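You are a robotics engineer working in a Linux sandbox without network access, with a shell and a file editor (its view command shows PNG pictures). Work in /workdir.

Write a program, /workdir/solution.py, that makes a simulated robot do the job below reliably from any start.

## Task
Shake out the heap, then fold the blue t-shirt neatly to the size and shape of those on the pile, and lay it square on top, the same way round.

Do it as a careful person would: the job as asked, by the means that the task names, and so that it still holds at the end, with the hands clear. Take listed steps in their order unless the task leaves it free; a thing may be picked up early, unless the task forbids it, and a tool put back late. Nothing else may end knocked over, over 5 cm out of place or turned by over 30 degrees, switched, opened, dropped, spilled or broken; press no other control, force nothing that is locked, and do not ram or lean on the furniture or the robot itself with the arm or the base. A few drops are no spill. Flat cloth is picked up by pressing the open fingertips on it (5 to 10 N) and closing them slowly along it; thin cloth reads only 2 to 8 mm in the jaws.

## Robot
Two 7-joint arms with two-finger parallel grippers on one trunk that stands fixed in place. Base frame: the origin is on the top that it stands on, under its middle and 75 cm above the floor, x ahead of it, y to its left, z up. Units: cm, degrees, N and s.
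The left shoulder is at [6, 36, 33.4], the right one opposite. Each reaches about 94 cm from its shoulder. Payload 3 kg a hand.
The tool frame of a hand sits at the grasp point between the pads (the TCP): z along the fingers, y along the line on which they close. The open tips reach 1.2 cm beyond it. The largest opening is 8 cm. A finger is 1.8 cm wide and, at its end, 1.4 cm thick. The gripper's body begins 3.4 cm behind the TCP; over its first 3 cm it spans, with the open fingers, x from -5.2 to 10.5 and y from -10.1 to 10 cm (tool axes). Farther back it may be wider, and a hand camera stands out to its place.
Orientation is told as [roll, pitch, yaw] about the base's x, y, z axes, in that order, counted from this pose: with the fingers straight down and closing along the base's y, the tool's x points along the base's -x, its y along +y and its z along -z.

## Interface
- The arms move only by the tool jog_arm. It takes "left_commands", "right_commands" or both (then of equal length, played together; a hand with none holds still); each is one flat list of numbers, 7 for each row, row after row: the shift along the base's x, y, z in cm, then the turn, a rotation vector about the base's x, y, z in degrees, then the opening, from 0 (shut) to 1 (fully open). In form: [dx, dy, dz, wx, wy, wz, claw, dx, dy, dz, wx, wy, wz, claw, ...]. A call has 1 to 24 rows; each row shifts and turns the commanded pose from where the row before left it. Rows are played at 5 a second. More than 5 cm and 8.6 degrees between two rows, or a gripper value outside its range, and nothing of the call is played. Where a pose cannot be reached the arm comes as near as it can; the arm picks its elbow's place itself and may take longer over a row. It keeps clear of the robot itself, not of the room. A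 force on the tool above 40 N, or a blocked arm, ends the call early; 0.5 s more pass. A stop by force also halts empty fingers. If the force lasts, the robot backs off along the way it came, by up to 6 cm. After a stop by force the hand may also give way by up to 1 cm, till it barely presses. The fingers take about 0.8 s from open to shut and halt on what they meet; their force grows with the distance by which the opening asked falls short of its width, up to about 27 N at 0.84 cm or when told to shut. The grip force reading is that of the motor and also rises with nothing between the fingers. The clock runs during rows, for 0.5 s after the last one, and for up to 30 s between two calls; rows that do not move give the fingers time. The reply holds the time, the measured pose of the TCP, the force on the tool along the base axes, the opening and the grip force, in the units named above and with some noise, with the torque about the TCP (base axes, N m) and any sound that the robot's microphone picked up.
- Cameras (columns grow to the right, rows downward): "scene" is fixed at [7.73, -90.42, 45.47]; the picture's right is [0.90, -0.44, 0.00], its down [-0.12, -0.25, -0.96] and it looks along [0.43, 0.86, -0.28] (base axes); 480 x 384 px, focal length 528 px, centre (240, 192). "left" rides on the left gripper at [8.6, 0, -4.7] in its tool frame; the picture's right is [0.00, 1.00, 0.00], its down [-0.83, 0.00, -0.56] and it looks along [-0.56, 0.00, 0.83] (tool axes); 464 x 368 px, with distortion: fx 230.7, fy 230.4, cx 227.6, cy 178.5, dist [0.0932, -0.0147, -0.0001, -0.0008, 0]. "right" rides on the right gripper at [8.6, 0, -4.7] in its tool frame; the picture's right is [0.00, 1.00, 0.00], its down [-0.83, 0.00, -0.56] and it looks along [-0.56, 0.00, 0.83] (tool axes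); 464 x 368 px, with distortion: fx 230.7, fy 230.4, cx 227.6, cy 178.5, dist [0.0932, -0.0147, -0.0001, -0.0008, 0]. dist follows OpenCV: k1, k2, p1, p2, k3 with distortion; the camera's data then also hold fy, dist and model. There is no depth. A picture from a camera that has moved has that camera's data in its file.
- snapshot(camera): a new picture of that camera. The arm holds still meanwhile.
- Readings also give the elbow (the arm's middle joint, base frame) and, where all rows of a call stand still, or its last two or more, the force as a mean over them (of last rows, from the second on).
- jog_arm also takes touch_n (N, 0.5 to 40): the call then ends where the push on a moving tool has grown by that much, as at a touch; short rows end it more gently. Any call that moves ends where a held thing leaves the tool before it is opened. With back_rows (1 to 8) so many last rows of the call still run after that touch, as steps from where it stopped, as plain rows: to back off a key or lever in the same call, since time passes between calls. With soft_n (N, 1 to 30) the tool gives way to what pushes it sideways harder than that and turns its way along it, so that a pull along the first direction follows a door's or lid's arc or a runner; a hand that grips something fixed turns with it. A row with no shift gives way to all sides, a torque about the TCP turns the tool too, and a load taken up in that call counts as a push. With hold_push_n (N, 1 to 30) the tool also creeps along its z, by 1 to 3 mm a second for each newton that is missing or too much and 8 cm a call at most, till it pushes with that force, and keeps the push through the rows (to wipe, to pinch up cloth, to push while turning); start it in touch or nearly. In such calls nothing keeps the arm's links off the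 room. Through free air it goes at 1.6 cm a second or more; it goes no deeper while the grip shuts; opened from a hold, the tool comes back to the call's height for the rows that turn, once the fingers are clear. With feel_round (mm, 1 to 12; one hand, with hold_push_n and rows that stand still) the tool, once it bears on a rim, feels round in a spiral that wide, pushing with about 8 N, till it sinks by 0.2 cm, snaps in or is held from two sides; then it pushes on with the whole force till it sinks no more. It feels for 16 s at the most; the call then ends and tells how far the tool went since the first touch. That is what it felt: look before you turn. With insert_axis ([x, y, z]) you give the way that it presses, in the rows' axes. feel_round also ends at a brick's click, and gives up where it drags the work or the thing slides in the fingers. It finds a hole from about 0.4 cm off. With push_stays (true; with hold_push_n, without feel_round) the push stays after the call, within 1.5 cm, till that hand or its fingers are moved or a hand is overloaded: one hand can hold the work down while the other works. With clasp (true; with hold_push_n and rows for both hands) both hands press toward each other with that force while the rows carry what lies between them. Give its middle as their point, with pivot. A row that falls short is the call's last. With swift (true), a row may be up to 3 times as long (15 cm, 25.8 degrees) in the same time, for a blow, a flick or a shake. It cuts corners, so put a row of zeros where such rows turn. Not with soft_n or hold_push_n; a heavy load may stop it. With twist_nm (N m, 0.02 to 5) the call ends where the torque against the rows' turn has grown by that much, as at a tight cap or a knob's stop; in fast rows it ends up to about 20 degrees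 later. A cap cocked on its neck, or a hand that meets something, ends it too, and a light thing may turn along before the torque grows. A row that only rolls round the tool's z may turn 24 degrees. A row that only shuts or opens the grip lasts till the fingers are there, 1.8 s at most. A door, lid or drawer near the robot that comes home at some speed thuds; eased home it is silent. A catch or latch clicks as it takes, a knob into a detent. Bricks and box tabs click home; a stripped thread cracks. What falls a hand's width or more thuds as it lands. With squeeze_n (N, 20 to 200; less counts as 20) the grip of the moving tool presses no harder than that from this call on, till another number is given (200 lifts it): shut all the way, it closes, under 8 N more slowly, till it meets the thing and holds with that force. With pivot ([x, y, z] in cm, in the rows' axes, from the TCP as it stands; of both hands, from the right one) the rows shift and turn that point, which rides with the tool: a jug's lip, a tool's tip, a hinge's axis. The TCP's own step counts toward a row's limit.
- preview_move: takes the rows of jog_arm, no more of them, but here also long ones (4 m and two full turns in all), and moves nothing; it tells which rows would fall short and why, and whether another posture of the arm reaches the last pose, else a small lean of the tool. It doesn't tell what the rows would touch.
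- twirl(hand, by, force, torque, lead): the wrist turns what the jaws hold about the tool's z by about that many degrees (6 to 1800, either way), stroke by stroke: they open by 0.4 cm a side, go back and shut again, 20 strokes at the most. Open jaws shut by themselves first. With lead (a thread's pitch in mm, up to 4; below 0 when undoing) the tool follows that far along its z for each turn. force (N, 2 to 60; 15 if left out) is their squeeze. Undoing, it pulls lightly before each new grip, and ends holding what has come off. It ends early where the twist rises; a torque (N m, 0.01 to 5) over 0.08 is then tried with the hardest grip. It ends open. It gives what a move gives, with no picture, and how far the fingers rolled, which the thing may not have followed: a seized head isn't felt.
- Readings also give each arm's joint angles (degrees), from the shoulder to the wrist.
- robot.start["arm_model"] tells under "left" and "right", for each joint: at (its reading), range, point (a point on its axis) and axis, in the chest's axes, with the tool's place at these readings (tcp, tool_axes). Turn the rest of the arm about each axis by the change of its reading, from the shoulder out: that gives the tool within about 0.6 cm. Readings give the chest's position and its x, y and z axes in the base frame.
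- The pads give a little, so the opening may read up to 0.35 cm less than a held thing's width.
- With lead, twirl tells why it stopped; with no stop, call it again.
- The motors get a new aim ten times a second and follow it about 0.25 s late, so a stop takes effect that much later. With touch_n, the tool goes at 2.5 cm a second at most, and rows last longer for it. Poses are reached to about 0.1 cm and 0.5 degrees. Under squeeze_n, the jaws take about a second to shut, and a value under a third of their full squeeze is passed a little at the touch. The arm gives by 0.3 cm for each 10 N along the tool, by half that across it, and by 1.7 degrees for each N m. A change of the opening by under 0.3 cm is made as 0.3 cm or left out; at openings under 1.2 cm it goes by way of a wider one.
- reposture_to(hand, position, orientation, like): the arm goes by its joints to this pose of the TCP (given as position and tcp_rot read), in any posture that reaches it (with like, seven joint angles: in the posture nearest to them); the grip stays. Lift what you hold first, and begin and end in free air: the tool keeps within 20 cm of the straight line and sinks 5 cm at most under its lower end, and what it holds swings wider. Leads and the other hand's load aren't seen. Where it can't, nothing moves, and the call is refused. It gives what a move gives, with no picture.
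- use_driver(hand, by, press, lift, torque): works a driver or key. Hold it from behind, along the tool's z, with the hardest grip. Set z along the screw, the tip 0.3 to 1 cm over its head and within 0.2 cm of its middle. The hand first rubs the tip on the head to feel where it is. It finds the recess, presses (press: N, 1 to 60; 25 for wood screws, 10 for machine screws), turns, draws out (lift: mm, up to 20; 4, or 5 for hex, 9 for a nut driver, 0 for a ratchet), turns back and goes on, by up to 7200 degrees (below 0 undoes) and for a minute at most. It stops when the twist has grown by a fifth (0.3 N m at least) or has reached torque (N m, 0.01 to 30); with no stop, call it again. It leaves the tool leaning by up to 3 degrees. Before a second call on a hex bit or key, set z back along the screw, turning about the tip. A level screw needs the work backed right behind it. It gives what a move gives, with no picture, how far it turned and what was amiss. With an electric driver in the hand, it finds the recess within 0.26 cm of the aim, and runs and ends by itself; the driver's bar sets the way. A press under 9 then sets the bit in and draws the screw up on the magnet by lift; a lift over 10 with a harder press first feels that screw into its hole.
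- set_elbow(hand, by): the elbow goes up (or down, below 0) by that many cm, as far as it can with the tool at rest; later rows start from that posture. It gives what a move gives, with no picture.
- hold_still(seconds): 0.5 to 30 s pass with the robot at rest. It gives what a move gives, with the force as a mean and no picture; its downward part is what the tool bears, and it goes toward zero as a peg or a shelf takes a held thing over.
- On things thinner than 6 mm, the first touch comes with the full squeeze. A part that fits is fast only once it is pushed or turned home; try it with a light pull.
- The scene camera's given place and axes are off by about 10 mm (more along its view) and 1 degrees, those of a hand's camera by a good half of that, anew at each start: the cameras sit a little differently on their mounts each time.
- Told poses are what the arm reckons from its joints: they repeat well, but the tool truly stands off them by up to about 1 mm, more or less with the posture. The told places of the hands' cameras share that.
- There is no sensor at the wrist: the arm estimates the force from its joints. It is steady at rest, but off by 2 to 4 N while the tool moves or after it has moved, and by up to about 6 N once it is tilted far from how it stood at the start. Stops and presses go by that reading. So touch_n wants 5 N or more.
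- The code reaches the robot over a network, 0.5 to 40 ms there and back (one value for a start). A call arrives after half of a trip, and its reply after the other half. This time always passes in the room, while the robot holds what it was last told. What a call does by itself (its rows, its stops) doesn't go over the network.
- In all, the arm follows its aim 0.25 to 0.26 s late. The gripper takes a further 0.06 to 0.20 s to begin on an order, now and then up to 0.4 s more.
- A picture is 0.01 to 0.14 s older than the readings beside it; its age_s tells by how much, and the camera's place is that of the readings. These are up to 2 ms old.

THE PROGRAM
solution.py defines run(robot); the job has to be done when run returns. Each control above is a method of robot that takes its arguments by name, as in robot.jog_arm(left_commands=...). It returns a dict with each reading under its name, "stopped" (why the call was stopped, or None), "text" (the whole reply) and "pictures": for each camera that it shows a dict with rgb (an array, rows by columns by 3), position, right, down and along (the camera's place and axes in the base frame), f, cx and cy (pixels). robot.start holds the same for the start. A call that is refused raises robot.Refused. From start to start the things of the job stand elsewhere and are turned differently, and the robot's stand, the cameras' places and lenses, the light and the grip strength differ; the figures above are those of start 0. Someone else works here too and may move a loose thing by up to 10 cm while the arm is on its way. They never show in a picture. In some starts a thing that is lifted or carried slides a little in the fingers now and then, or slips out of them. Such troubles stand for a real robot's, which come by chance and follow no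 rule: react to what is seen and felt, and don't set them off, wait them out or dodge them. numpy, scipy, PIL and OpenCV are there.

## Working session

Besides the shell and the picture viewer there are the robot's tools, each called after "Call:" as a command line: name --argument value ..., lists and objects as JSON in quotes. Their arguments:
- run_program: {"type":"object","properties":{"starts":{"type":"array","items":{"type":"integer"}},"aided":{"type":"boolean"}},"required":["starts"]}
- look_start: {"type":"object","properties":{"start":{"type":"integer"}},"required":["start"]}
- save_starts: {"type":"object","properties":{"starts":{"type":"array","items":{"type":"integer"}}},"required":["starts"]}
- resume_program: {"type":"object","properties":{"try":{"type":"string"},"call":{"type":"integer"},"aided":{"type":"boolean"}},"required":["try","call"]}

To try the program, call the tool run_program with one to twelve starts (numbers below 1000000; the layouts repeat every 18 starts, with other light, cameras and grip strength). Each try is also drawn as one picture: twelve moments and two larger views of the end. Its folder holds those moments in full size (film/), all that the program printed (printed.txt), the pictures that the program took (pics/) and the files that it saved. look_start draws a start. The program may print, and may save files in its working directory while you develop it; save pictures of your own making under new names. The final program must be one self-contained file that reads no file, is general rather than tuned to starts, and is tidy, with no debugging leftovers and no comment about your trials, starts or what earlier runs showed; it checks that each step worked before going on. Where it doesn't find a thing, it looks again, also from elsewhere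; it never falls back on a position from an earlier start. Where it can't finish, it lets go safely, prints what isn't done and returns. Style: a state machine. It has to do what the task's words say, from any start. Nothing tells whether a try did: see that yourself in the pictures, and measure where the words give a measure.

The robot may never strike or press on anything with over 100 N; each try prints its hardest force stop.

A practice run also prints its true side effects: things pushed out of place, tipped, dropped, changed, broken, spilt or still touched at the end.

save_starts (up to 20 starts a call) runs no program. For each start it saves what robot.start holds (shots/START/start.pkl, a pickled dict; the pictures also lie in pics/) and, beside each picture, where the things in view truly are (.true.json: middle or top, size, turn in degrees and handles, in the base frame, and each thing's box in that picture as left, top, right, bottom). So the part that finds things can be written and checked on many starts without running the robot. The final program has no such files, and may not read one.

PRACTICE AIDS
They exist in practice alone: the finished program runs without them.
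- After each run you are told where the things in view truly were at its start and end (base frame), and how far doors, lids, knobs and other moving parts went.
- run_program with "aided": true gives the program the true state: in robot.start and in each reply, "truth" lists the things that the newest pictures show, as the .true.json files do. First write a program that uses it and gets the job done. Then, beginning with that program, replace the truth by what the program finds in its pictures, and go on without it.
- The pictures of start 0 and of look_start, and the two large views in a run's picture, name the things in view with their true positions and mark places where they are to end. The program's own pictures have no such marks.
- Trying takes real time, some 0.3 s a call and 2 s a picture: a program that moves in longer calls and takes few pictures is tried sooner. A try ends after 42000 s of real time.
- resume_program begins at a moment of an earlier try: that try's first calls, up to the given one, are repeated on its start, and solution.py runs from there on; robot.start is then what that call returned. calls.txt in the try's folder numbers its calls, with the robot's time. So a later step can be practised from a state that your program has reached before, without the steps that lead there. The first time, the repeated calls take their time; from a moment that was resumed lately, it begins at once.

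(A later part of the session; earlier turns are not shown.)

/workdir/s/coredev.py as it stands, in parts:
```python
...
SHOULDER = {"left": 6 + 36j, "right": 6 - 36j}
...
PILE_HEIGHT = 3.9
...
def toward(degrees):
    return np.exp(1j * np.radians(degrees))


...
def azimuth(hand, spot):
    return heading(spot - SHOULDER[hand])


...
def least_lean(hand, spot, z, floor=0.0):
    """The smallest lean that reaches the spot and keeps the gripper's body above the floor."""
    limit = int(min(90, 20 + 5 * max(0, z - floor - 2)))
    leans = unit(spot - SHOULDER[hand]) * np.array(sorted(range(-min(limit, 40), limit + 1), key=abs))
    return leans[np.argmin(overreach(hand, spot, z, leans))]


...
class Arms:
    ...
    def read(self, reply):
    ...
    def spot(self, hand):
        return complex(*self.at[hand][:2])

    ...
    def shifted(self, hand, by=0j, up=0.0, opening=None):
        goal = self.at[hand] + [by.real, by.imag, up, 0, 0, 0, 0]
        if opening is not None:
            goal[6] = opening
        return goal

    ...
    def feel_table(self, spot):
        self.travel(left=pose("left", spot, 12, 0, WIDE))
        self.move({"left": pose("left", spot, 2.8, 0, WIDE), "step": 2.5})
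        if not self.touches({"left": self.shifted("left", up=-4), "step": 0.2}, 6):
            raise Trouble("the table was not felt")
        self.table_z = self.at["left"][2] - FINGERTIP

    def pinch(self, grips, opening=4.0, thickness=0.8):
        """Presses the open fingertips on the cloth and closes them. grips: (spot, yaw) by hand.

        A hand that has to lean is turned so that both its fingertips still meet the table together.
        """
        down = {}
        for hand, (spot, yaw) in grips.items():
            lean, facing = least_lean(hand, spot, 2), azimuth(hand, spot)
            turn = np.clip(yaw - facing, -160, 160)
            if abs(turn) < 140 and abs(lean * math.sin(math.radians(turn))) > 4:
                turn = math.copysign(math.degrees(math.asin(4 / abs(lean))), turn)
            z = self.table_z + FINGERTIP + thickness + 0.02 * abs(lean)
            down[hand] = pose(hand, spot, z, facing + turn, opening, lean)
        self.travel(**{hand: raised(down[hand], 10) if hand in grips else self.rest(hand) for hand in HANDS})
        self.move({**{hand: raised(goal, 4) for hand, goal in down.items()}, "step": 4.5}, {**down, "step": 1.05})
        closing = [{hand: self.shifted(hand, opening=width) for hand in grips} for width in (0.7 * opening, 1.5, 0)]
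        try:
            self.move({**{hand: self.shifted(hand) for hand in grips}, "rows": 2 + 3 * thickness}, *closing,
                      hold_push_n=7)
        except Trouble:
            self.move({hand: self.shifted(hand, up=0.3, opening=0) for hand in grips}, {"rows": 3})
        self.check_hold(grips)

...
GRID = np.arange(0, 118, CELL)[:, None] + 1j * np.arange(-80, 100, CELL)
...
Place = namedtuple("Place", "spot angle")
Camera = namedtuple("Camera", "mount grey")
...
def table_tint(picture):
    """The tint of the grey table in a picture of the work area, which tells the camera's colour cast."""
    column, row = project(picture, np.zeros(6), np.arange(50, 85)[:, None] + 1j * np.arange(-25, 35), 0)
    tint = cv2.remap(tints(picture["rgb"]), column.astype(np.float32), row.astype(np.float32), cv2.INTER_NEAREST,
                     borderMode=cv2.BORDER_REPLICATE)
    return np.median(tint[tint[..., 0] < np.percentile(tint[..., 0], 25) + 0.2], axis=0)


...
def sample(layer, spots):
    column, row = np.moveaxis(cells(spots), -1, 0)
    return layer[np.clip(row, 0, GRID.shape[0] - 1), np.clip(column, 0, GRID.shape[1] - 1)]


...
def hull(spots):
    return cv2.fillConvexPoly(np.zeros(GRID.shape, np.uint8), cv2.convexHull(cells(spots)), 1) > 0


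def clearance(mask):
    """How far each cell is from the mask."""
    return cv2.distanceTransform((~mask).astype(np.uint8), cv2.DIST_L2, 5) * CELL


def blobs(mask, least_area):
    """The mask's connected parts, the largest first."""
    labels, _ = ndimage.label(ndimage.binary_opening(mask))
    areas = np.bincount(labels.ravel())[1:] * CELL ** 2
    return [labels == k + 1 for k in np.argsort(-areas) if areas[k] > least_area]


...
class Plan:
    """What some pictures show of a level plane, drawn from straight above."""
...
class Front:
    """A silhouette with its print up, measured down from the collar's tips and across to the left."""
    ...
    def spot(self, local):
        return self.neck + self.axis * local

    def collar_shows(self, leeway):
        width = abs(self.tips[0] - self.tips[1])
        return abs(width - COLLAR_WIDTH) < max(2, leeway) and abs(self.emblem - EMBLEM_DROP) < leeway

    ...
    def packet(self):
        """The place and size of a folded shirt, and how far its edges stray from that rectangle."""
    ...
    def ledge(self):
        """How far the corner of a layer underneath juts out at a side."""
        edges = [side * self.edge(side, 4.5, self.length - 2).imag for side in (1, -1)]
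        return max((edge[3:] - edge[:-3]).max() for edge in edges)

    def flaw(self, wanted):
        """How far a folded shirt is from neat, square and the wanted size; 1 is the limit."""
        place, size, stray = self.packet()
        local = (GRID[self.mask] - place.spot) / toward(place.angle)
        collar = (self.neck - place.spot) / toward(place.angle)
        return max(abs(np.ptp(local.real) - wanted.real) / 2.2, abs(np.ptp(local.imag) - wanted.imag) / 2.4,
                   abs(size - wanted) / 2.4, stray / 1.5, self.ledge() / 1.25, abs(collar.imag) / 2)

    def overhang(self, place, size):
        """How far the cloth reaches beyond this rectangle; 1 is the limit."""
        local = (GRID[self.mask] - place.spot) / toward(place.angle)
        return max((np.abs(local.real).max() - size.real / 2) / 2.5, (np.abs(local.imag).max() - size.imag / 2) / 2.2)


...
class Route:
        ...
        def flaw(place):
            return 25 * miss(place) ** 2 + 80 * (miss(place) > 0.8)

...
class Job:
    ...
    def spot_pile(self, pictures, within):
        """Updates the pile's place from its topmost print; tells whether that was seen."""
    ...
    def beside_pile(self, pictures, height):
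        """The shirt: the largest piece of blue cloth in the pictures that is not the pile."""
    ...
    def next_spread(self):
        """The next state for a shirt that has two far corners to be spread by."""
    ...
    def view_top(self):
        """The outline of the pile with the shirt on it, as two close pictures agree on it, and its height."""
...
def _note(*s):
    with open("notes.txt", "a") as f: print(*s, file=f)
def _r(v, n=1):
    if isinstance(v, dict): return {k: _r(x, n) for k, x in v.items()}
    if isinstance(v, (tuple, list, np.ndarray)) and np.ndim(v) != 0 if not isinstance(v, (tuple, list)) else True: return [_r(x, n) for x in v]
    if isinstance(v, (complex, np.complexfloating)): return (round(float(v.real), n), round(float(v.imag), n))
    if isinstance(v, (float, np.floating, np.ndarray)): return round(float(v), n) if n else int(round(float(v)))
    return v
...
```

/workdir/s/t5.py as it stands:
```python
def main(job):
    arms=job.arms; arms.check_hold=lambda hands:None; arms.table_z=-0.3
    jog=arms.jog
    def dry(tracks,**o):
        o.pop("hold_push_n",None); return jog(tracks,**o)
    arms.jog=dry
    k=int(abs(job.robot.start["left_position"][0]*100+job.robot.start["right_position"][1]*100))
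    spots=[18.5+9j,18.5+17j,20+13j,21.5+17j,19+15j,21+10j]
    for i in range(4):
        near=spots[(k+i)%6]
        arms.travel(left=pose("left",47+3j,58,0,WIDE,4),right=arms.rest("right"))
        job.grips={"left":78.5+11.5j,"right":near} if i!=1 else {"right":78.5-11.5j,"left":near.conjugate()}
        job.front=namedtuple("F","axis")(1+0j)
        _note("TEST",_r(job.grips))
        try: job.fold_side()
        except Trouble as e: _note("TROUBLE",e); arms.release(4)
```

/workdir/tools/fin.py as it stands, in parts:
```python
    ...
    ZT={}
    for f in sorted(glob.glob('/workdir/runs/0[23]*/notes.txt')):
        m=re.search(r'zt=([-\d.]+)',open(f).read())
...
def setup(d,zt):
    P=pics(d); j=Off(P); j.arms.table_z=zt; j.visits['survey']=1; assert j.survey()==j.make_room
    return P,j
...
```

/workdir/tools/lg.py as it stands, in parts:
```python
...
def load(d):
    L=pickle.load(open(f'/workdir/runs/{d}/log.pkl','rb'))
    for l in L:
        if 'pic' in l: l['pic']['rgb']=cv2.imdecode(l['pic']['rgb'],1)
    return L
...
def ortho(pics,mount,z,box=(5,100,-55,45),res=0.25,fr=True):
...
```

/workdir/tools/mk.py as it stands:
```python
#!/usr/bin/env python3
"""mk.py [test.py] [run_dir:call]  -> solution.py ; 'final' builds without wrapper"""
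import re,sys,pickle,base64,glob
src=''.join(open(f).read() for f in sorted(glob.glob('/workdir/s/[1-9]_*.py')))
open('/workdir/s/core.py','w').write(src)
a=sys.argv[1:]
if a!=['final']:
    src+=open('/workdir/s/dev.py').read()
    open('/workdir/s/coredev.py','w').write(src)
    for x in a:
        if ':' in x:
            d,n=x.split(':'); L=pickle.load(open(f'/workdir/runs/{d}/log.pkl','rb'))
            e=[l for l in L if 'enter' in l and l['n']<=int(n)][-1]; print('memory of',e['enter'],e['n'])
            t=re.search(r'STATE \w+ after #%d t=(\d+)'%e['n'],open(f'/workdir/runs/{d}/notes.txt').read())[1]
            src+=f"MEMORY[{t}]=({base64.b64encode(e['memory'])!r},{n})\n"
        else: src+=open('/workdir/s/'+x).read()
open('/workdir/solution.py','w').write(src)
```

View /workdir/view/a.png

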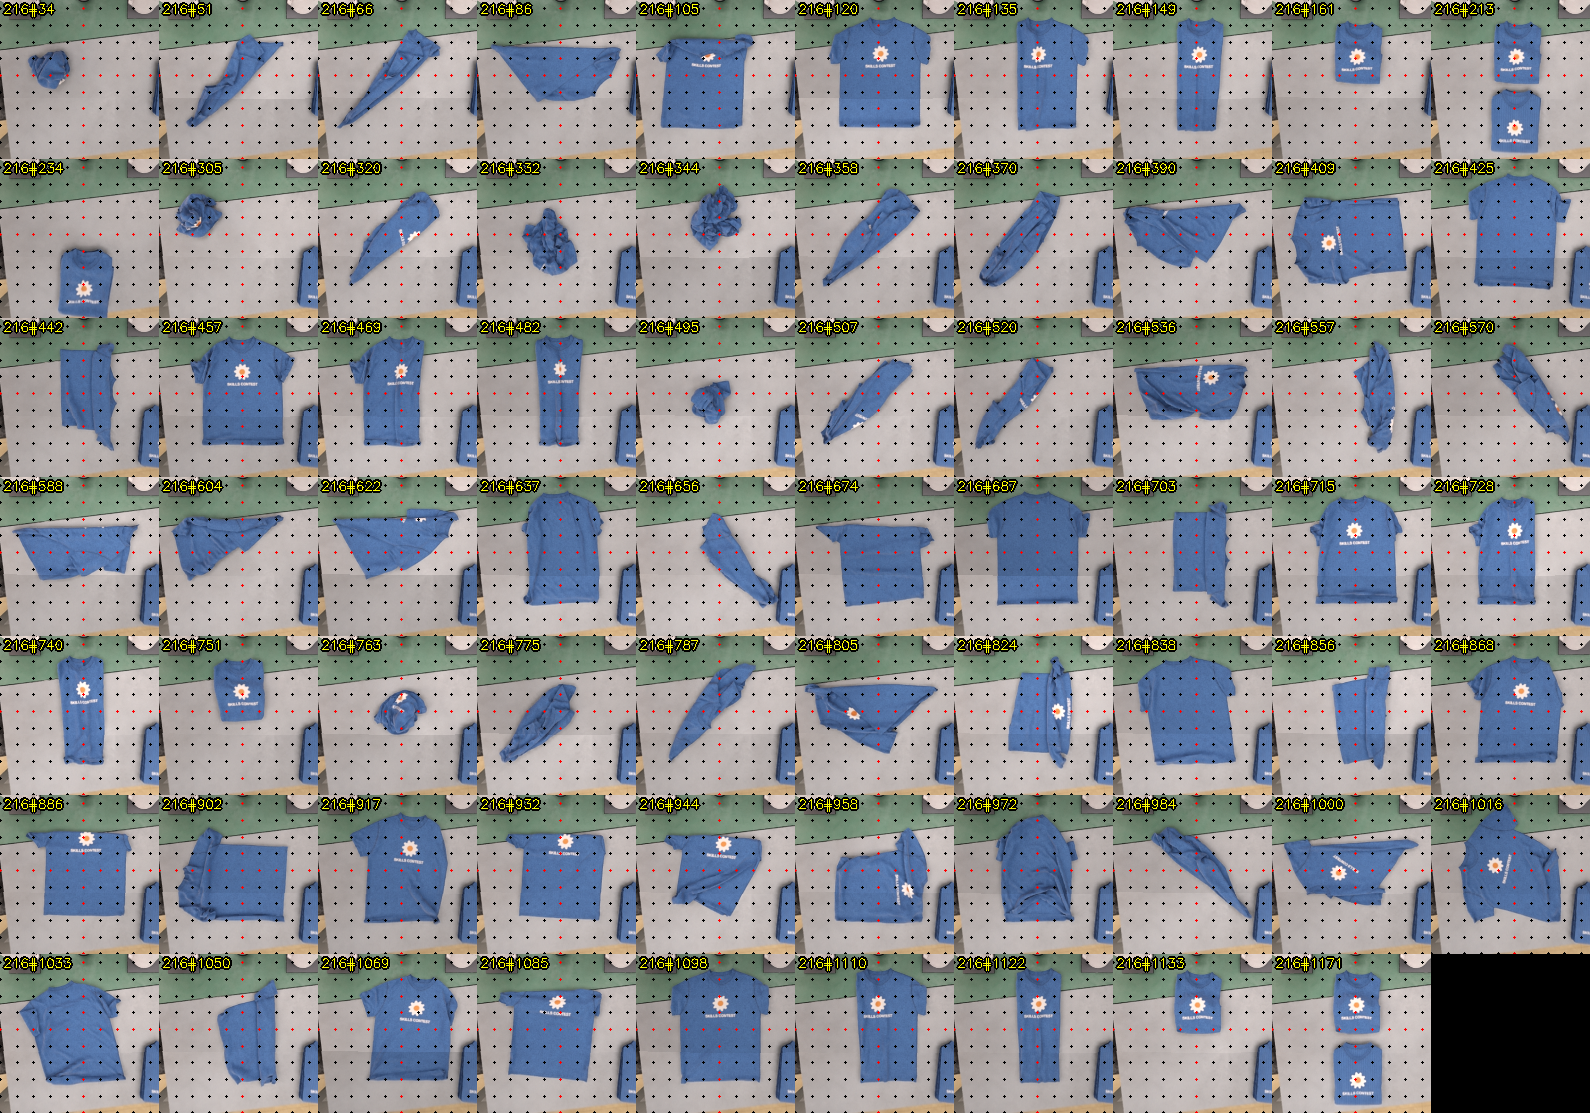

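```bash
cd /workdir; grep -H -B1 "STOP" runs/0[123]*/notes.txt | grep -B1 -E "STOP.*(force on the tool (rose|reached|exceed|went|was)|N\))" | sed 's/runs\///; s/\/notes.txt//' | cut -c1-380 | tail -24; grep -h -o "STOP.*" runs/0[123]*/notes.txt | sed -E 's/row [0-9]+//' | sort | uniq -c | sort -rn | head -20
cat > tools/rej.py <<'E'
import sys; sys.path.insert(0,'/workdir/tools')
from fin import *
rows=[]
for a in sys.argv[2].split(','):
    st,zt=a.split(':'); zt=float(zt); P,j=setup(f'{sys.argv[1]}_start{st}',zt)
    tops=[k for k,p in enumerate(P) if abs(p['position'][2]-50.8)<2.5 and p['right'][0]>0.8]
    for k in tops[:-2]:
        j.pile=Place(74+0j,0); j.spot_pile(P[k-3:k-1],12); b=j.pile
        s=j.beside_pile(P[k-3:k-1],1.5); f=Front(s.mask,s.print)
        j.P=P[k-1:k+1]; top,h=j.view_top()
        print(st,'pile',rr(b),'packet',rr(f.packet()),'top',top and (rr(top.packet()),'h %.1f flaw %.2f over %.2f ledge %.1f'%(h-PILE_HEIGHT,top.flaw(j.size),top.overhang(b,j.size),top.ledge()),top.collar_shows(3.2),rr(top.emblem)))
        rows.append(np.hstack([cv2.resize(p['rgb'][:260,70:400,::-1],None,fx=2,fy=2,interpolation=cv2.INTER_CUBIC) for p in P[k-1:k+1]]))
cv2.imwrite('/workdir/view/a.png',np.vstack(rows))
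E
cd /tmp; python3 /workdir/tools/rej.py 043 216:-0.6,226:-0.4
```

```text
     55 STOP stopped in  (left hand): the force on the tool changed by as much as was asked; the commanded pose now l
     14 STOP stopped in  (right hand): the held thing left the tool; the commanded pose is now the measured one
     12 STOP stopped in  (right hand): the force on the tool changed by as much as was asked; the commanded pose now l
      8 STOP stopped in  (left hand): the force on the tool passed its limit at 40 N (the readings are from after the 
      3 STOP stopped in  (right hand): the force on the tool passed its limit at 40 N (the readings are from after the
      3 STOP stopped in  (left hand): the force on the tool passed its limit at 40 N (the readings are from after the stop); the commanded pose is now the measured one
      3 STOP stopped in  (left hand): the force on the tool changed by as much as was asked; the commanded pose now li
      2 STOP stopped in  (left hand): the held thing left the tool; the commanded pose is now the measured one
      1 STOP stopped in  (right hand): the force on the tool passed its limit at 59 N (the readings are from after the
      1 STOP stopped in  (right hand): the force on the tool passed its limit at 53 N (the readings are from after the
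      1 STOP stopped in  (right hand): the force on the tool passed its limit at 48 N (the readings are from after the
      1 STOP stopped in  (right hand): the force on the tool passed its limit at 47 N (the readings are from after the
      1 STOP stopped in  (right hand): the force on the tool passed its limit at 46 N (the readings are from after the
      1 STOP stopped in  (right hand): the arm was blocked (arm near the robot's body); the commanded pose is now the
      1 STOP stopped in  (left hand): the force on the tool passed its limit at 72 N (the readings are from after the stop); the commanded pose is now the measured one
      1 STOP stopped in  (left hand): the force on the tool passed its limit at 53 N (the readings are from after the stop); the commanded pose is now the measured one
      1 STOP stopped in  (left hand): the force on the tool passed its limit at 51 N (the readings are from after the 
      1 STOP stopped in  (left hand): the force on the tool passed its limit at 40 N (the readings are from after the
      1 STOP stopped in  (left hand): the arm was blocked (arm near the other arm); the commanded pose is now the measured one
216 pile [(75.3, 0.4), -1.5] packet [[(36.2, 1.5), -1.1], (35.8, 27.5), 0.7] top ([[(75.9, 1.0), -4.7], (37.0, 27.9), 1.3], 'h 2.7 flaw 1.20 over 0.80 ledge 1.5', np.True_, (21.1, -0.9))
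226 pile [(75.0, 1.9), 1.4] packet [[(35.2, -0.4), 2.8], (36.7, 28.1), 1.4] top ([[(77.4, 2.1), -1.9], (37.6, 28.8), 3.1], 'h 2.8 flaw 2.05 over 1.31 ledge 0.6', np.True_, (19.4, -0.1))
```

View /workdir/view/a.png

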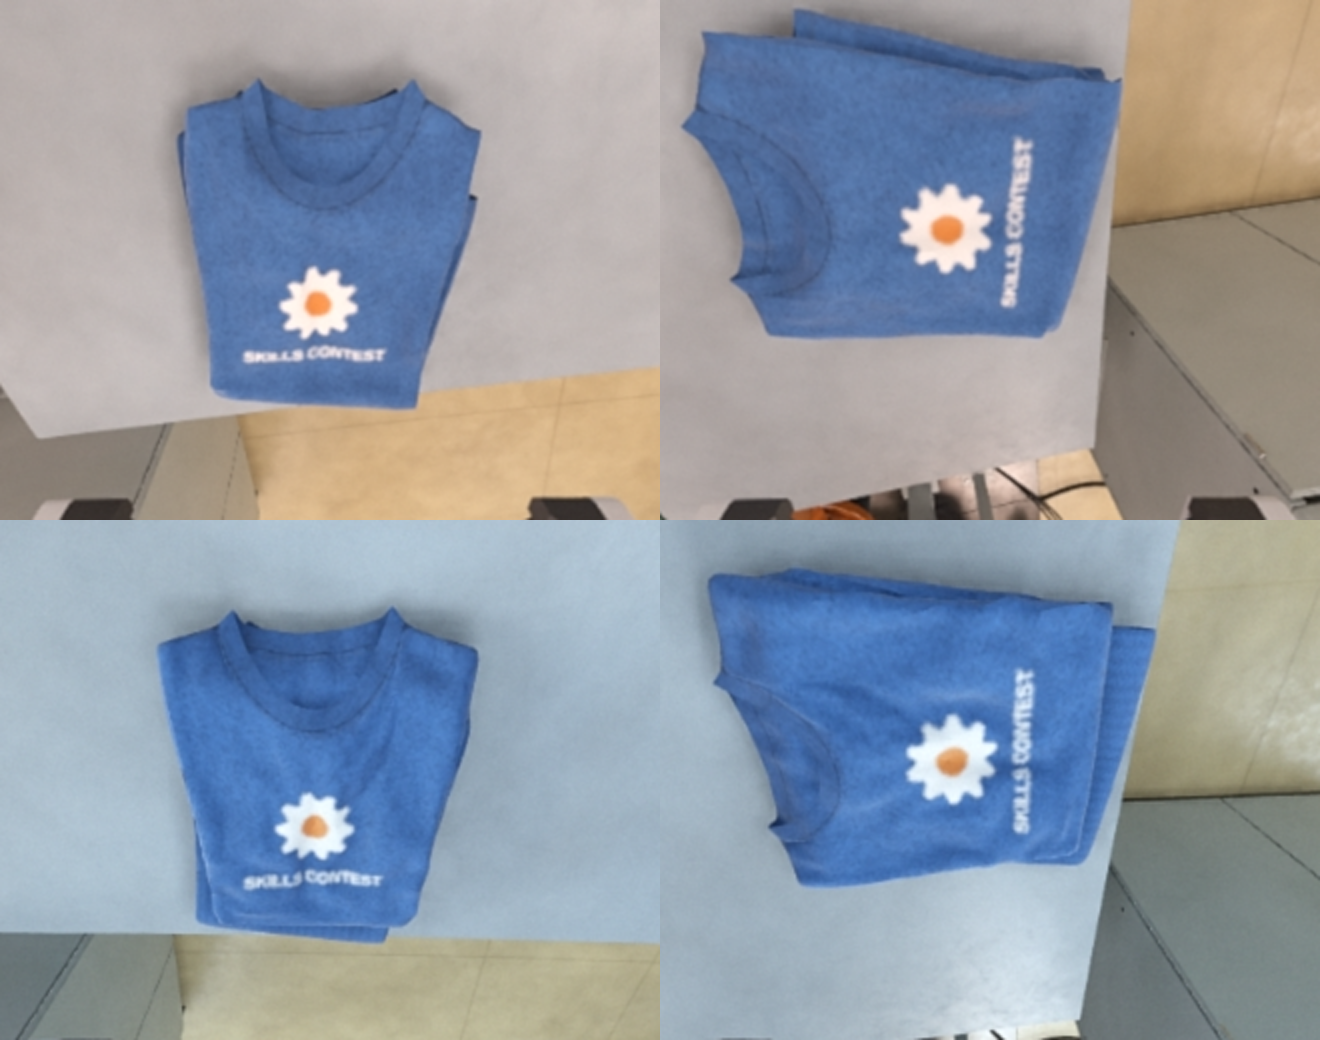

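```bash
cd /workdir; grep -H -B1 "passed its limit" runs/0[123]*/notes.txt | sed 's/runs\///; s/\/notes.txt//; s/ re=[0-9]*//; s/the force on the tool passed its limit at//; s/(the readings.*//; s/STOP stopped in//' | grep -v '^--' | cut -c1-300 | tail -40
```

```text
028_start72:  #33 jog n=8H dt=3.7 t=38 r[41.3,-31.3,1.4][0,0,60] F=[0,1,2] o=0.53 q=[9,20,0,160,5,0,-56]  row 8 (right hand):  53 N 
028_start72:TROUBLE shake stopped in row 8 (right hand):  53 N 
028_start72-  #43 jog n=3 dt=1.1 t=48 r[40.7,-31.6,2.8][0,0,62] F=[0,1,-1] o=4.98 q=[10,16,-1,162,8,2,-61]
028_start72:  #44 jog n=8H dt=2.8 t=50 r[40.8,-31.6,1.4][1,0,62] F=[-2,0,2] o=2.01 q=[8,19,1,161,8,1,-62]  row 8 (right hand):  59 N 
028_start72:TROUBLE shake stopped in row 8 (right hand):  59 N 
031_start120-  #138 jog n=3 dt=1.2 t=242 l[23.7,12.9,1.7][2,11,-40] F=[-1,0,0] o=5.00 q=[46,14,4,165,-8,12,18] r[78.8,-32.9,1.6][0,0,141] F=[-1,-1,1] o=4.96 q=[14,59,-15,77,18,46,-147]
031_start120:  #139 jog n=9H dt=8.4 t=250 l[23.6,12.9,0.8][2,10,-40] F=[-4,2,11] o=0.61 q=[46,17,4,165,-8,9,18] r[78.8,-32.9,0.5][0,0,141] F=[0,0,0] o=0.36 q=[14,60,-14,77,18,46,-147]  row 9 (left hand):  51 N 
031_start125-  #242 jog n=9 dt=2.3 t=416 r[73.7,-14.7,0.9][0,-22,89] F=[-3,-1,-1] o=7.97 q=[2,55,15,88,16,34,-92]
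031_start125:  #243 jog n=8 dt=2.0 t=418 r[74.1,1.5,1.1][0,-22,89] F=[-2,-2,0] o=7.97 q=[17,65,14,70,13,37,-77]  row 8 (right hand):  40 N 
031_start125:TROUBLE return_pile stopped in row 8 (right hand):  40 N 
032_start128-  #186 jog n=7 dt=1.9 t=339 l[69.9,36.4,1.5][0,-22,-65] F=[0,2,1] o=8.00 q=[-3,43,1,107,45,28,-106]
032_start128:  #187 jog n=7 dt=2.0 t=341 l[80.5,19.2,2.0][-1,-22,-89] F=[0,1,-2] o=8.00 q=[8,64,0,66,28,51,-99]  row 7 (left hand):  40 N 
032_start128-  #193 snap shirt [[[37.7,-4.6,-0.3],[31.3,7.9,-0.3],[29.0,3.6,-0.3],[31.2,-7.6,-0.3]],[16.4,2.0,-0.3],0.3,4.6]
032_start128:TROUBLE fetch_pile stopped in row 7 (left hand):  40 N 
032_start128-  #238 jog n=8 dt=2.1 t=399 l[74.1,15.5,1.4][0,-22,-94] F=[0,4,-1] o=8.00 q=[17,54,-5,85,38,43,-108]
032_start128:  #239 jog n=8 dt=1.6 t=401 l[72.2,4.5,1.8][0,-22,-88] F=[0,2,-1] o=8.00 q=[26,56,-5,82,40,39,-95]  row 6 (left hand):  40 N 
032_start128-  #245 snap shirt [[[64.4,-19.3,4.2],[66.2,-4.9,3.9],[67.9,-7.3,4.5],[68.2,-21.2,4.6]],[57.1,-11.1,3.7],0.31,7.2]
032_start128:TROUBLE return_pile stopped in row 6 (left hand):  40 N 
032_start128-  #268 jog n=9 dt=3.1 t=441 r[74.6,-4.9,1.4][0,-22,112] F=[-1,0,4] o=7.96 q=[10,65,15,66,10,52,-101]
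032_start128:  #269 jog n=8 dt=1.5 t=443 r[71.3,3.6,1.9][0,-22,112] F=[-2,0,1] o=7.96 q=[17,66,16,66,10,49,-95]  row 5 (right hand):  40 N 
032_start128-  #275 snap shirt [[[57.7,7.1,4.2],[55.0,21.2,3.9],[57.3,19.7,4.4],[62.0,6.8,4.6]],[48.3,12.7,3.7],0.31,7.0]
032_start128:TROUBLE return_pile stopped in row 5 (right hand):  40 N 
032_start132-  #26 jog n=7 dt=2.0 t=30 l[69.5,14.6,1.7][0,22,-116] F=[0,-3,-2] o=8.00 q=[20,48,2,95,-38,41,-65]
032_start132:  #27 jog n=8 dt=1.2 t=31 l[73.6,19.6,2.1][0,22,-110] F=[0,0,-2] o=8.00 q=[16,52,2,88,-34,44,-67]  row 4 (left hand):  40 N 
032_start132-  #33 snap shirt [[[48.5,-37.5,0.0],[46.4,-35.2,0.0],[50.9,-29.0,2.4],[49.7,-29.5,-0.1]],[38.5,-30.3,8.5],0.1,16.4]
032_start132:TROUBLE make_room stopped in row 4 (left hand):  40 N 
032_start132-  #182 jog n=7 dt=1.9 t=291 l[78.1,48.8,1.8][0,-22,-98] F=[1,3,0] o=8.00 q=[-21,65,10,64,12,61,-121]
032_start132:  #183 jog n=12 dt=2.4 t=294 l[75.0,27.7,2.4][0,-22,-95] F=[0,0,0] o=8.00 q=[-8,53,14,88,17,43,-107]  row 10 (left hand):  40 N 
032_start132-  #189 snap shirt [[[35.2,-2.4,0.0],[32.5,5.0,0.0],[27.4,4.9,-0.1],[29.3,-5.9,-0.1]],[14.4,0.5,0.0],0.3,6.9]
032_start132:TROUBLE fetch_pile stopped in row 10 (left hand):  40 N 
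032_start135-  #35 jog n=8 dt=2.1 t=43 l[64.7,16.8,1.5][0,22,-119] F=[0,-1,0] o=8.00 q=[20,42,1,109,-42,34,-62]
032_start135:  #36 jog n=6 dt=1.6 t=45 l[72.8,27.0,2.1][0,22,-106] F=[0,0,-1] o=8.00 q=[11,48,0,95,-34,41,-68]  row 6 (left hand):  40 N 
032_start135-  #42 snap shirt [[[45.9,-39.9,0.1],[35.1,-39.9,-0.2],[47.6,-28.2,0.8],[41.8,-45.9,-0.3]],[26.8,-32.4,0.1],0.12,14.0]
032_start135:TROUBLE make_room stopped in row 6 (left hand):  40 N 
032_start135-  #251 jog n=8 dt=2.1 t=439 l[72.9,47.1,1.4][0,-22,-79] F=[-1,-1,-2] o=8.00 q=[-16,51,4,91,29,43,-115]
032_start135:  #252 jog n=10 dt=1.8 t=441 l[77.0,32.3,2.0][0,-22,-87] F=[-1,0,-2] o=8.00 q=[-5,54,5,83,26,45,-108]  row 7 (left hand):  40 N 
032_start135-  #258 snap shirt [[[30.3,-5.4,-0.2],[35.4,7.0,0.0],[28.0,11.9,-0.3],[28.8,-3.5,-0.3]],[15.7,0.0,-0.2],0.31,4.6]
032_start135:TROUBLE fetch_pile stopped in row 7 (left hand):  40 N 
034_start151-  #74 jog n=6 dt=1.7 t=121 l[68.5,6.3,2.2][0,0,-122] F=[0,-2,0] o=5.00 q=[0,56,30,88,-36,45,-77] r[39.7,-39.0,2.2][0,0,58] F=[0,0,-1] o=4.98 q=[-8,17,1,164,-8,0,-57]
034_start151:  #75 jog n=9H dt=5.8 t=126 l[68.6,6.3,1.4][0,0,-122] F=[1,-1,1] o=0.36 q=[1,57,29,88,-36,45,-77] r[39.8,-39.0,1.4][0,0,58] F=[0,0,4] o=0.40 q=[-7,19,0,163,-8,-1,-57]  row 9 (right hand):  46 N 
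```

```bash
cd /workdir; cat > tools/g.py <<'E'
import sys; sys.path.insert(0,'/workdir/tools')
from fin import *
for d,zt,n in (('043_start223',0,164),('041_start198',-0.2,119)):
    P,j=setup(d,zt); j.pile=Place(complex(min(j.pile.spot.real,70),max(52,j.pile.spot.imag)),0)
    k=[i for i,p in enumerate(P) if p['n']==n][0]; s=j.beside_pile(P[k-2:k],0.6); j.shirt=s; j.front=None; j.done=['shake','spread']; j.held=[30+30j,30-40j]
    r=j.next_spread(); print(d,r.__name__,rr(j.grips),{h:rr(least_lean(h,g,2)) for h,g in j.grips.items()},{h:rr(abs(g-SHOULDER[h])) for h,g in j.grips.items()})
    im,px=ortho(P[k-2:k],j.camera.mount,zt,(5,100,-55,45),0.2)
    for g in j.grips.values(): cv2.circle(im,px(g),12,(0,0,255),1)
    cv2.imwrite(f'/tmp/{d}.png',im)
cv2.imwrite('/workdir/view/a.png',np.hstack([cv2.imread('/tmp/043_start223.png'),cv2.imread('/tmp/041_start198.png')]))
E
cd /tmp; python3 /workdir/tools/g.py
```

```text
Traceback (most recent call last):
  File "/workdir/tools/g.py", line 5, in <module>
    k=[i for i,p in enumerate(P) if p['n']==n][0]; s=j.beside_pile(P[k-2:k],0.6); j.shirt=s; j.front=None; j.done=['shake','spread']; j.held=[30+30j,30-40j]
      ~~~~~~~~~~~~~~~~~~~~~~~~~~~~~~~~~~~~~~~~^^^
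IndexError: list index out of range
```

View /workdir/view/a.png

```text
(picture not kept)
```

```bash
cd /workdir; grep -H "H dt.*passed its limit" runs/0*/notes.txt | sed 's/runs\///; s/\/notes.txt//; s/ re=[0-9]*//; s/the force on the tool passed its limit at//; s/(the readings.*//; s/STOP stopped in//' | cut -c1-300; ls runs/043_start223/pics | grep left.png | tr '\n' ' ' | cut -c1-600; sed -i "s/if p\['n'\]==n\]/if p['n']>=n-1]/" tools/g.py; cd /tmp; python3 /workdir/tools/g.py
```

```text
026_start45:  #78 jog n=5H dt=1.6 t=127 l[18.0,-14.0,1.1][0,0,0] F=[0,1,1] o=0.00 q=[52,34,20,130,-34,21,100] r[77.0,-14.0,1.1][0,0,180] F=[2,0,-1] o=2.90 q=[9,62,12,71,-14,49,-156]  row 5 (right hand):  40 N 
026_start45:  #106 jog n=5H dt=1.7 t=178 l[50.0,11.2,1.1][0,0,-90] F=[-2,0,2] o=0.80 q=[19,31,8,133,-15,17,-50] r[50.0,-11.2,1.1][0,0,90] F=[1,0,-1] o=0.00 q=[17,31,10,133,-17,17,-48]  row 5 (left hand):  40 N 
026_start45:  #114 jog n=5H dt=1.8 t=187 l[47.0,13.0,1.2][0,0,-90] F=[-1,-2,1] o=2.59 q=[20,28,7,140,-14,13,-50] r[47.1,-8.9,1.1][0,0,90] F=[2,-1,1] o=0.00 q=[19,30,11,135,-20,16,-42]  row 5 (left hand):  40 N 
027_start56:  #83 jog n=7H dt=3.9 t=128 l[64.7,15.6,0.8][0,0,-118] F=[0,1,1] o=0.39 q=[5,44,14,108,-20,30,-86] r[34.4,-40.9,0.8][10,3,62] F=[0,0,2] o=0.48 q=[-18,17,5,165,-11,9,-64]  row 7 (right hand):  48 N 
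028_start72:  #33 jog n=8H dt=3.7 t=38 r[41.3,-31.3,1.4][0,0,60] F=[0,1,2] o=0.53 q=[9,20,0,160,5,0,-56]  row 8 (right hand):  53 N 
028_start72:  #44 jog n=8H dt=2.8 t=50 r[40.8,-31.6,1.4][1,0,62] F=[-2,0,2] o=2.01 q=[8,19,1,161,8,1,-62]  row 8 (right hand):  59 N 
031_start120:  #139 jog n=9H dt=8.4 t=250 l[23.6,12.9,0.8][2,10,-40] F=[-4,2,11] o=0.61 q=[46,17,4,165,-8,9,18] r[78.8,-32.9,0.5][0,0,141] F=[0,0,0] o=0.36 q=[14,60,-14,77,18,46,-147]  row 9 (left hand):  51 N 
034_start151:  #75 jog n=9H dt=5.8 t=126 l[68.6,6.3,1.4][0,0,-122] F=[1,-1,1] o=0.36 q=[1,57,29,88,-36,45,-77] r[39.8,-39.0,1.4][0,0,58] F=[0,0,4] o=0.40 q=[-7,19,0,163,-8,-1,-57]  row 9 (right hand):  46 N 
000_left.png 003_left.png 006_left.png 010_left.png 013_left.png 021_left.png 024_left.png 028_left.png 031_left.png 035_left.png 048_left.png 052_left.png 063_left.png 066_left.png 077_left.png 080_left.png 091_left.png 094_left.png 106_left.png 109_left.png 120_left.png 123_left.png 135_left.png 138_left.png 154_left.png 157_left.png 176_left.png 179_left.png 197_left.png 200_left.png 215_left.png 218_left.png 229_left.png 232_left.png 242_left.png 245_left.png 257_left.png 260_left.png 269_left.png 273_left.png 276_left.png 279_left.png 288_left.png 292_left.png 301_left.png 304_left.png 30
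043_start223 spread {'left': (36.2, 26.6), 'right': (42.4, -26.4)} {'left': (-2.9, 0.9), 'right': (0.0, 0.0)} {'left': 31.6, 'right': 37.6}
041_start198 turn_over {'left': (25.9, 18.7), 'right': (75.1, -30.1)} {'left': (-13.6, 11.8), 'right': (0.0, 0.0)} {'left': 26.4, 'right': 69.4}
```

```bash
cd /workdir; python3 - <<'E'
s=open('tools/g.py').read()
s=s.replace("k=[i for i,p in enumerate(P) if p['n']>=n-1][0]","k=[int(l.split()[0]) for l in open(f'/workdir/runs/{d}/calls.txt') if 'snapshot' in l].index(n)")
open('tools/g.py','w').write(s)
E
cd /tmp; python3 /workdir/tools/g.py; python3 - <<'E'
import re,glob,numpy as np
R=[]
for f in sorted(glob.glob('/workdir/runs/0*/notes.txt')):
    if int(f.split('/')[-2][:3])<27: continue
    for l in open(f):
        if re.search(r'n=\d+S?H ',l):
            dt=float(re.search(r'dt=([\d.]+)',l)[1]); st=re.search(r'\((left|right) hand\): the force on the tool passed its limit at (\d+)',l)
            for m in re.finditer(r'([lr])(\[[^\]]*\])(\[[^\]]*\]) F=(\[[^\]]*\]) o=([\d.]+) q=(\[[^\]]*\])',l):
                p,rot,F,q=map(eval,(m[2],m[3],m[4],m[6])); r=abs(complex(p[0],p[1])-(6+36j*(1 if m[1]=='l' else -1)))
                R.append((r,q[3],q[5],F[2],int(st[2]) if st and st[1][0]==m[1] else 0,float(m[5])))
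R=np.array(R)
for a,b in ((0,26),(26,30),(30,33),(33,36),(36,39),(39,42),(42,50),(50,60),(60,75),(75,99)):
    k=R[(R[:,0]>=a)&(R[:,0]<b)]
    if len(k): print(a,b,len(k),'q4 %.0f q6 %.0f Fz %.1f sd %.1f'%(k[:,1].mean(),k[:,2].mean(),k[:,3].mean(),k[:,3].std()),'stops',k[k[:,4]>0,4],'miss',(k[:,5]<0.1).sum())
E
```

```text
043_start223 spread {'left': (55.3, 1.4), 'right': (32.9, -36.6)} {'left': (0.0, 0.0), 'right': (-17.0, 0.4)} {'left': 60.3, 'right': 26.9}
041_start198 turn_over {'left': (36.2, 29.8), 'right': (39.9, -29.9)} {'left': (-5.9, 1.2), 'right': (0.0, 0.0)} {'left': 30.8, 'right': 34.4}
0 26 11 q4 165 q6 22 Fz 6.5 sd 1.9 stops [] miss 0
26 30 58 q4 164 q6 12 Fz 7.3 sd 3.8 stops [48. 51.] miss 0
30 33 90 q4 163 q6 3 Fz 7.2 sd 2.3 stops [] miss 1
33 36 48 q4 160 q6 3 Fz 7.1 sd 1.7 stops [53. 59. 46.] miss 1
36 39 28 q4 155 q6 4 Fz 7.5 sd 1.8 stops [] miss 0
39 42 18 q4 151 q6 6 Fz 7.7 sd 3.3 stops [] miss 0
42 50 96 q4 138 q6 15 Fz 6.9 sd 1.0 stops [] miss 1
50 60 238 q4 129 q6 20 Fz 6.9 sd 1.1 stops [] miss 0
60 75 275 q4 85 q6 43 Fz 7.1 sd 1.4 stops [] miss 5
75 99 160 q4 60 q6 52 Fz 7.2 sd 1.0 stops [] miss 11
```

View /workdir/view/a.png

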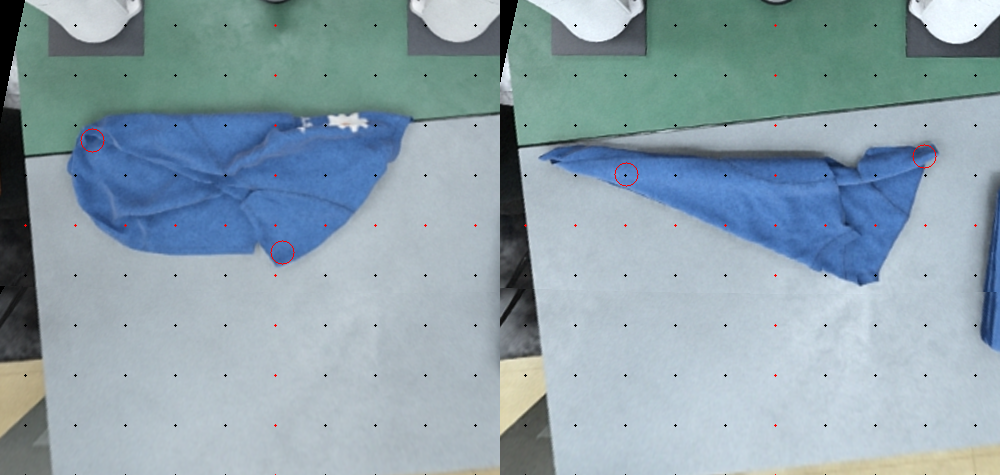

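```bash
cd /workdir; cat > tools/seam.py <<'E'
import sys; sys.path.insert(0,'/workdir/tools')
from fin import *
R=[]
for f in sorted(glob.glob('/workdir/runs/0*/notes.txt')):
    d=f.split('/')[-2]
    if int(d[:3])<27 or int(d[:3])==42: continue
    H=[l for l in open(f) if re.search(r'n=\d+S?H ',l)]
    if not H: continue
    try:
        fs=sorted(glob.glob(f'/workdir/runs/{d}/pics/*_left.json'),key=lambda f:(len(f),f))[1:5]; P=[]
        for g in fs:
            p={k:(np.array(v) if isinstance(v,list) else v) for k,v in json.load(open(g)).items()}; p['rgb']=np.array(Image.open(g[:-4]+'png').convert('RGB')); P.append(p)
        pl=Plan(P,Camera(np.zeros(6),table_tint(P[1])),-0.3); tb=hull(GRID[blobs(ndimage.binary_opening(pl.grey,iterations=8),1500)[0]])
    except Exception as e: print(d,'skip'); continue
    D=clearance(~tb)-clearance(tb)
    for l in H:
        st=re.search(r'\((left|right) hand\): the force on the tool passed its limit at (\d+)',l)
        for m in re.finditer(r'([lr])(\[[^\]]*\])(\[[^\]]*\]) F=(\[[^\]]*\]) o=([\d.]+) q=(\[[^\]]*\])',l):
            p,rot,F,q=map(eval,(m[2],m[3],m[4],m[6])); s=complex(p[0],p[1]); r=abs(s-(6+36j*(1 if m[1]=='l' else -1)))
            R.append((r,sample(D,s),int(st[2]) if st and st[1][0]==m[1] else 0,np.hypot(F[0],F[1])))
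            if R[-1][2]: print(d,p,rot,'r %.0f seam %.1f N %d'%R[-1][:3])
R=np.array(R); N=R[R[:,0]<42]
for a,b in ((-30,-6),(-6,-3),(-3,-1.5),(-1.5,0),(0,1.5),(1.5,3),(3,6),(6,10),(10,50)):
    k=N[(N[:,1]>=a)&(N[:,1]<b)]; kk=R[(R[:,1]>=a)&(R[:,1]<b)&(R[:,0]>=42)&(R[:,0]<60)]; print(a,b,len(k),k[k[:,2]>0,2],'others',len(kk))
E
cd /tmp; timeout 560 python3 /workdir/tools/seam.py
```

```text
027_start56 [34.4, -40.9, 0.8] [10, 3, 62] r 29 seam -20.2 N 48
028_start72 [41.3, -31.3, 1.4] [0, 0, 60] r 36 seam 9.9 N 53
028_start72 [40.8, -31.6, 1.4] [1, 0, 62] r 35 seam 9.3 N 59
031_start120 [23.6, 12.9, 0.8] [2, 10, -40] r 29 seam -7.5 N 51
034_start151 [39.8, -39.0, 1.4] [0, 0, 58] r 34 seam 5.4 N 46
-30 -6 27 [48. 51.] others 79
-6 -3 20 [] others 24
-3 -1.5 11 [] others 7
-1.5 0 18 [] others 9
0 1.5 12 [] others 3
1.5 3 17 [] others 7
3 6 50 [46.] others 7
6 10 43 [53. 59.] others 13
10 50 55 [] others 185
```

```bash
cd /workdir; cat > s/t6.py <<'E'
def main(job):
    arms=job.arms; arms.check_hold=lambda hands:None
    arms.feel_table(45+5j)
    rng=np.random.default_rng(int(abs(job.robot.start["left_position"][0]*100+job.robot.start["right_position"][1]*1000)))
    move=arms.move; V=[None]
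    def patched(*legs,**o):
        if "hold_push_n" in o:
            if V[0]=="slow": legs=(legs[0],{**legs[-1],"rows":8})
            if V[0]=="five": o["hold_push_n"]=5
        return move(*legs,**o)
    arms.move=patched
    for i in range(14):
        spot=SHOULDER["left"]+rng.uniform(26,36)*toward(rng.uniform(-50,0)); yaw=azimuth("left",spot)-rng.uniform(30,80)
        for v in rng.permutation(["now","slow","five"]):
            V[0]=v; _note("TEST",v,_r(spot),_r(yaw))
            try: arms.pinch({"left":(spot,yaw)},5,1.1)
            except Trouble as e: _note("TROUBLE",e)
            arms.move({"left":arms.shifted("left",up=4)})
E
python3 tools/mk.py t6.py
```

```text
(no output)
```

Call:
run_program --starts '[12,9,11,10,8,13]' --aided true

```text
start 12: the program ran to its end; ended at 325 s after 172 calls; force stops 0; side effects: none; picture: runs/044_start12/film.png
truly, at the start (base frame, cm): blue t-shirt middle [41.3, -27.6, 3.9], its own corners (two of the hem, then the upper outer ends) [[31.9, -27.3, 0.0], [42.6, -25.9, -0.3], [31.8, -39.2, 0.7], [35.2, -20.8, -0.4]], the middle of its top edge [51.8, -32.1, 0.0], 12% lying open
truly, at the end (base frame, cm): blue t-shirt middle [41.3, -27.6, 3.9], its own corners (two of the hem, then the upper outer ends) [[31.9, -27.3, 0.0], [42.6, -25.9, -0.3], [31.8, -39.2, 0.7], [35.2, -20.8, -0.4]], the middle of its top edge [51.8, -32.1, 0.0], 12% lying open
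t=325

start 9: the program ran to its end; ended at 383 s after 181 calls; force stops 5, the hardest at 54 N; side effects: none; picture: runs/044_start9/film.png
truly, at the start (base frame, cm): blue t-shirt middle [36.6, -38.3, 4.2], its own corners (two of the hem, then the upper outer ends) [[45.9, -39.9, 0.3], [35.0, -39.9, 0.0], [47.6, -28.2, 1.0], [41.8, -45.9, 0.0]], the middle of its top edge [26.8, -32.4, 0.3], 12% lying open
truly, at the end (base frame, cm): blue t-shirt middle [36.6, -38.3, 4.2], its own corners (two of the hem, then the upper outer ends) [[45.9, -39.9, 0.3], [35.0, -39.9, 0.0], [47.6, -28.2, 1.0], [41.8, -45.9, 0.0]], the middle of its top edge [26.8, -32.4, 0.3], 12% lying open
t=383

start 11: the program ran to its end; ended at 333 s after 172 calls; force stops 2, the hardest at 40 N; side effects: none; picture: runs/044_start11/film.png
truly, at the start (base frame, cm): blue t-shirt middle [36.4, -35.2, 5.1], its own corners (two of the hem, then the upper outer ends) [[43.4, -41.2, -0.1], [41.4, -38.8, -0.1], [46.2, -32.8, 2.3], [45.0, -33.3, -0.2]], the middle of its top edge [33.8, -33.5, 8.4], 10% lying open; folded blue t-shirt middle [77.2, 23.0, 2.6], turned 94.0 degrees
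truly, at the end (base frame, cm): blue t-shirt middle [36.4, -35.2, 5.1], its own corners (two of the hem, then the upper outer ends) [[43.4, -41.2, -0.1], [41.4, -38.8, -0.1], [46.2, -32.8, 2.3], [45.0, -33.3, -0.2]], the middle of its top edge [33.8, -33.5, 8.4], 10% lying open
t=333

start 10: the program ran to its end; ended at 326 s after 171 calls; force stops 0; side effects: none; picture: runs/044_start10/film.png
truly, at the start (base frame, cm): blue t-shirt middle [46.4, -23.6, 5.3], its own corners (two of the hem, then the upper outer ends) [[54.8, -27.4, 0.1], [52.2, -25.6, 0.1], [55.1, -18.6, 2.5], [54.0, -19.3, 0.0]], the middle of its top edge [43.4, -22.7, 8.7], 10% lying open
truly, at the end (base frame, cm): blue t-shirt middle [46.4, -23.6, 5.3], its own corners (two of the hem, then the upper outer ends) [[54.8, -27.4, 0.1], [52.2, -25.6, 0.1], [55.1, -18.6, 2.5], [54.0, -19.3, 0.0]], the middle of its top edge [43.4, -22.7, 8.7], 10% lying open; folded blue t-shirt middle [69.3, 47.7, 2.9], turned 77.0 degrees; folded blue t-shirt middle [69.2, 48.0, 0.8], turned 74.0 degrees
t=326

start 8: the program ran to its end; ended at 359 s after 173 calls; force stops 0; side effects: none; picture: runs/044_start8/film.png
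truly, at the start (base frame, cm): blue t-shirt middle [44.4, -24.8, 4.9], its own corners (two of the hem, then the upper outer ends) [[52.6, -28.8, -0.3], [50.1, -26.9, -0.3], [53.2, -19.9, 2.1], [52.1, -20.7, -0.3]], the middle of its top edge [41.4, -23.8, 8.3], 10% lying open
truly, at the end (base frame, cm): blue t-shirt middle [44.4, -24.8, 4.9], its own corners (two of the hem, then the upper outer ends) [[52.6, -28.8, -0.3], [50.1, -26.9, -0.3], [53.2, -19.9, 2.1], [52.1, -20.7, -0.3]], the middle of its top edge [41.4, -23.8, 8.3], 10% lying open; folded blue t-shirt middle [68.2, 44.7, 2.5], turned 88.0 degrees; folded blue t-shirt middle [67.7, 45.8, 0.5], turned 86.0 degrees
t=359

start 13: the program ran to its end; ended at 333 s after 173 calls; force stops 2, the hardest at 41 N; side effects: none; picture: runs/044_start13/film.png
truly, at the start (base frame, cm): blue t-shirt middle [50.8, -18.2, 3.4], its own corners (two of the hem, then the upper outer ends) [[60.0, -16.0, -0.5], [50.0, -20.3, -0.8], [56.8, -4.5, 0.2], [58.5, -23.1, -0.9]], the middle of its top edge [39.5, -16.7, -0.5], 12% lying open
truly, at the end (base frame, cm): blue t-shirt middle [50.8, -18.2, 3.4], its own corners (two of the hem, then the upper outer ends) [[60.0, -16.0, -0.5], [50.0, -20.3, -0.8], [56.8, -4.5, 0.2], [58.5, -23.1, -0.9]], the middle of its top edge [39.5, -16.7, -0.5], 12% lying open
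t=333
```

```bash
cd /workdir; cp s/final_043.txt solution.py; for s in 9 11 13; do awk '/^TEST/{t=$0} /passed its limit/{print t, $0}' runs/044_start$s/notes.txt | sed 's/ re=[0-9]*//; s/the force on the tool passed its limit at//; s/(the readings.*//; s/STOP stopped in//' | cut -c1-260; done; python3 - <<'E'
import re,glob,numpy as np,collections
R=collections.defaultdict(list)
for f in glob.glob('/workdir/runs/044*/notes.txt'):
    for l in open(f):
        if l.startswith('TEST'): v=l.split()[1]
        m=re.search(r'H dt=([\d.]+).* F=(\[[^\]]*\])',l)
        if m: F=eval(m[2]); R[v].append((F[2],np.hypot(*F[:2]),float(m[1]),'passed' in l))
for v,r in R.items(): print(v,len(r),np.mean(r,0).round(2),np.std(r,0).round(2),np.max(r,0))
E
```

```text
TEST slow (30.9, 14.2) -77.5   #10 jog n=14H dt=3.0 t=22 l[30.9,14.2,1.1][0,0,-77] F=[1,-1,1] o=1.25 q=[38,19,-3,163,-26,-3,-17]  row 12 (left hand):  50 N 
TEST slow (39.4, 24.4) -54.2   #43 jog n=14H dt=3.5 t=82 l[39.4,24.3,1.2][0,0,-54] F=[1,-3,1] o=0.00 q=[4,21,5,157,-45,3,-1]  row 14 (left hand):  54 N 
TEST slow (37.6, 26.3) -85.7   #68 jog n=14H dt=3.5 t=135 l[37.5,26.3,1.1][0,0,-86] F=[1,-3,0] o=1.28 q=[-20,23,21,156,-74,8,-12]  row 13 (left hand):  46 N 
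TEST now (34.1, 19.0) -98.9   #141 jog n=9H dt=1.8 t=302 l[34.1,19.0,1.1][0,0,-99] F=[1,-2,0] o=3.52 q=[-100,-25,149,156,80,13,-128]  row 7 (left hand):  40 N 
TEST slow (34.3, 17.1) -106.3   #171 jog n=14H dt=2.5 t=363 l[34.2,17.1,1.2][0,0,-106] F=[2,-3,0] o=3.08 q=[0,23,18,156,-69,7,-20]  row 10 (left hand):  48 N 
   #3 jog n=20T dt=2.9 t=7 l[45.0,5.1,0.9][0,0,0] F=[3,1,2] o=8.00 q=[35,30,3,135,-5,15,42]  row 12 (left hand):  40 N 
TEST now (41.7, 33.5) -63.7   #34 jog n=9H dt=2.5 t=62 l[41.7,33.5,0.9][0,0,-64] F=[2,1,2] o=1.48 q=[9,21,0,159,25,0,-78]  row 8 (left hand):  40 N 
TEST slow (41.6, 34.4) -68.7   #30 jog n=14H dt=3.5 t=57 l[41.6,34.4,0.2][0,0,-68] F=[-2,0,1] o=0.00 q=[7,22,0,159,18,-1,-79]  row 14 (left hand):  41 N 
TEST now (39.2, 25.6) -50.8   #115 jog n=9H dt=3.0 t=209 l[39.2,25.6,0.2][0,0,-51] F=[-2,-1,0] o=0.00 q=[33,23,-3,156,55,1,-76]  row 9 (left hand):  40 N 
now 84 [3.06 1.97 2.88 0.04] [2.56 1.38 0.19 0.19] [9.         6.40312424 3.2        1.        ]
slow 84 [4.49 1.89 3.75 0.06] [2.64 1.12 0.52 0.24] [10.          4.47213595  5.1         1.        ]
five 84 [1.73 1.72 2.91 0.  ] [1.44 1.06 0.15 0.  ] [7.  4.  3.3 0. ]
```

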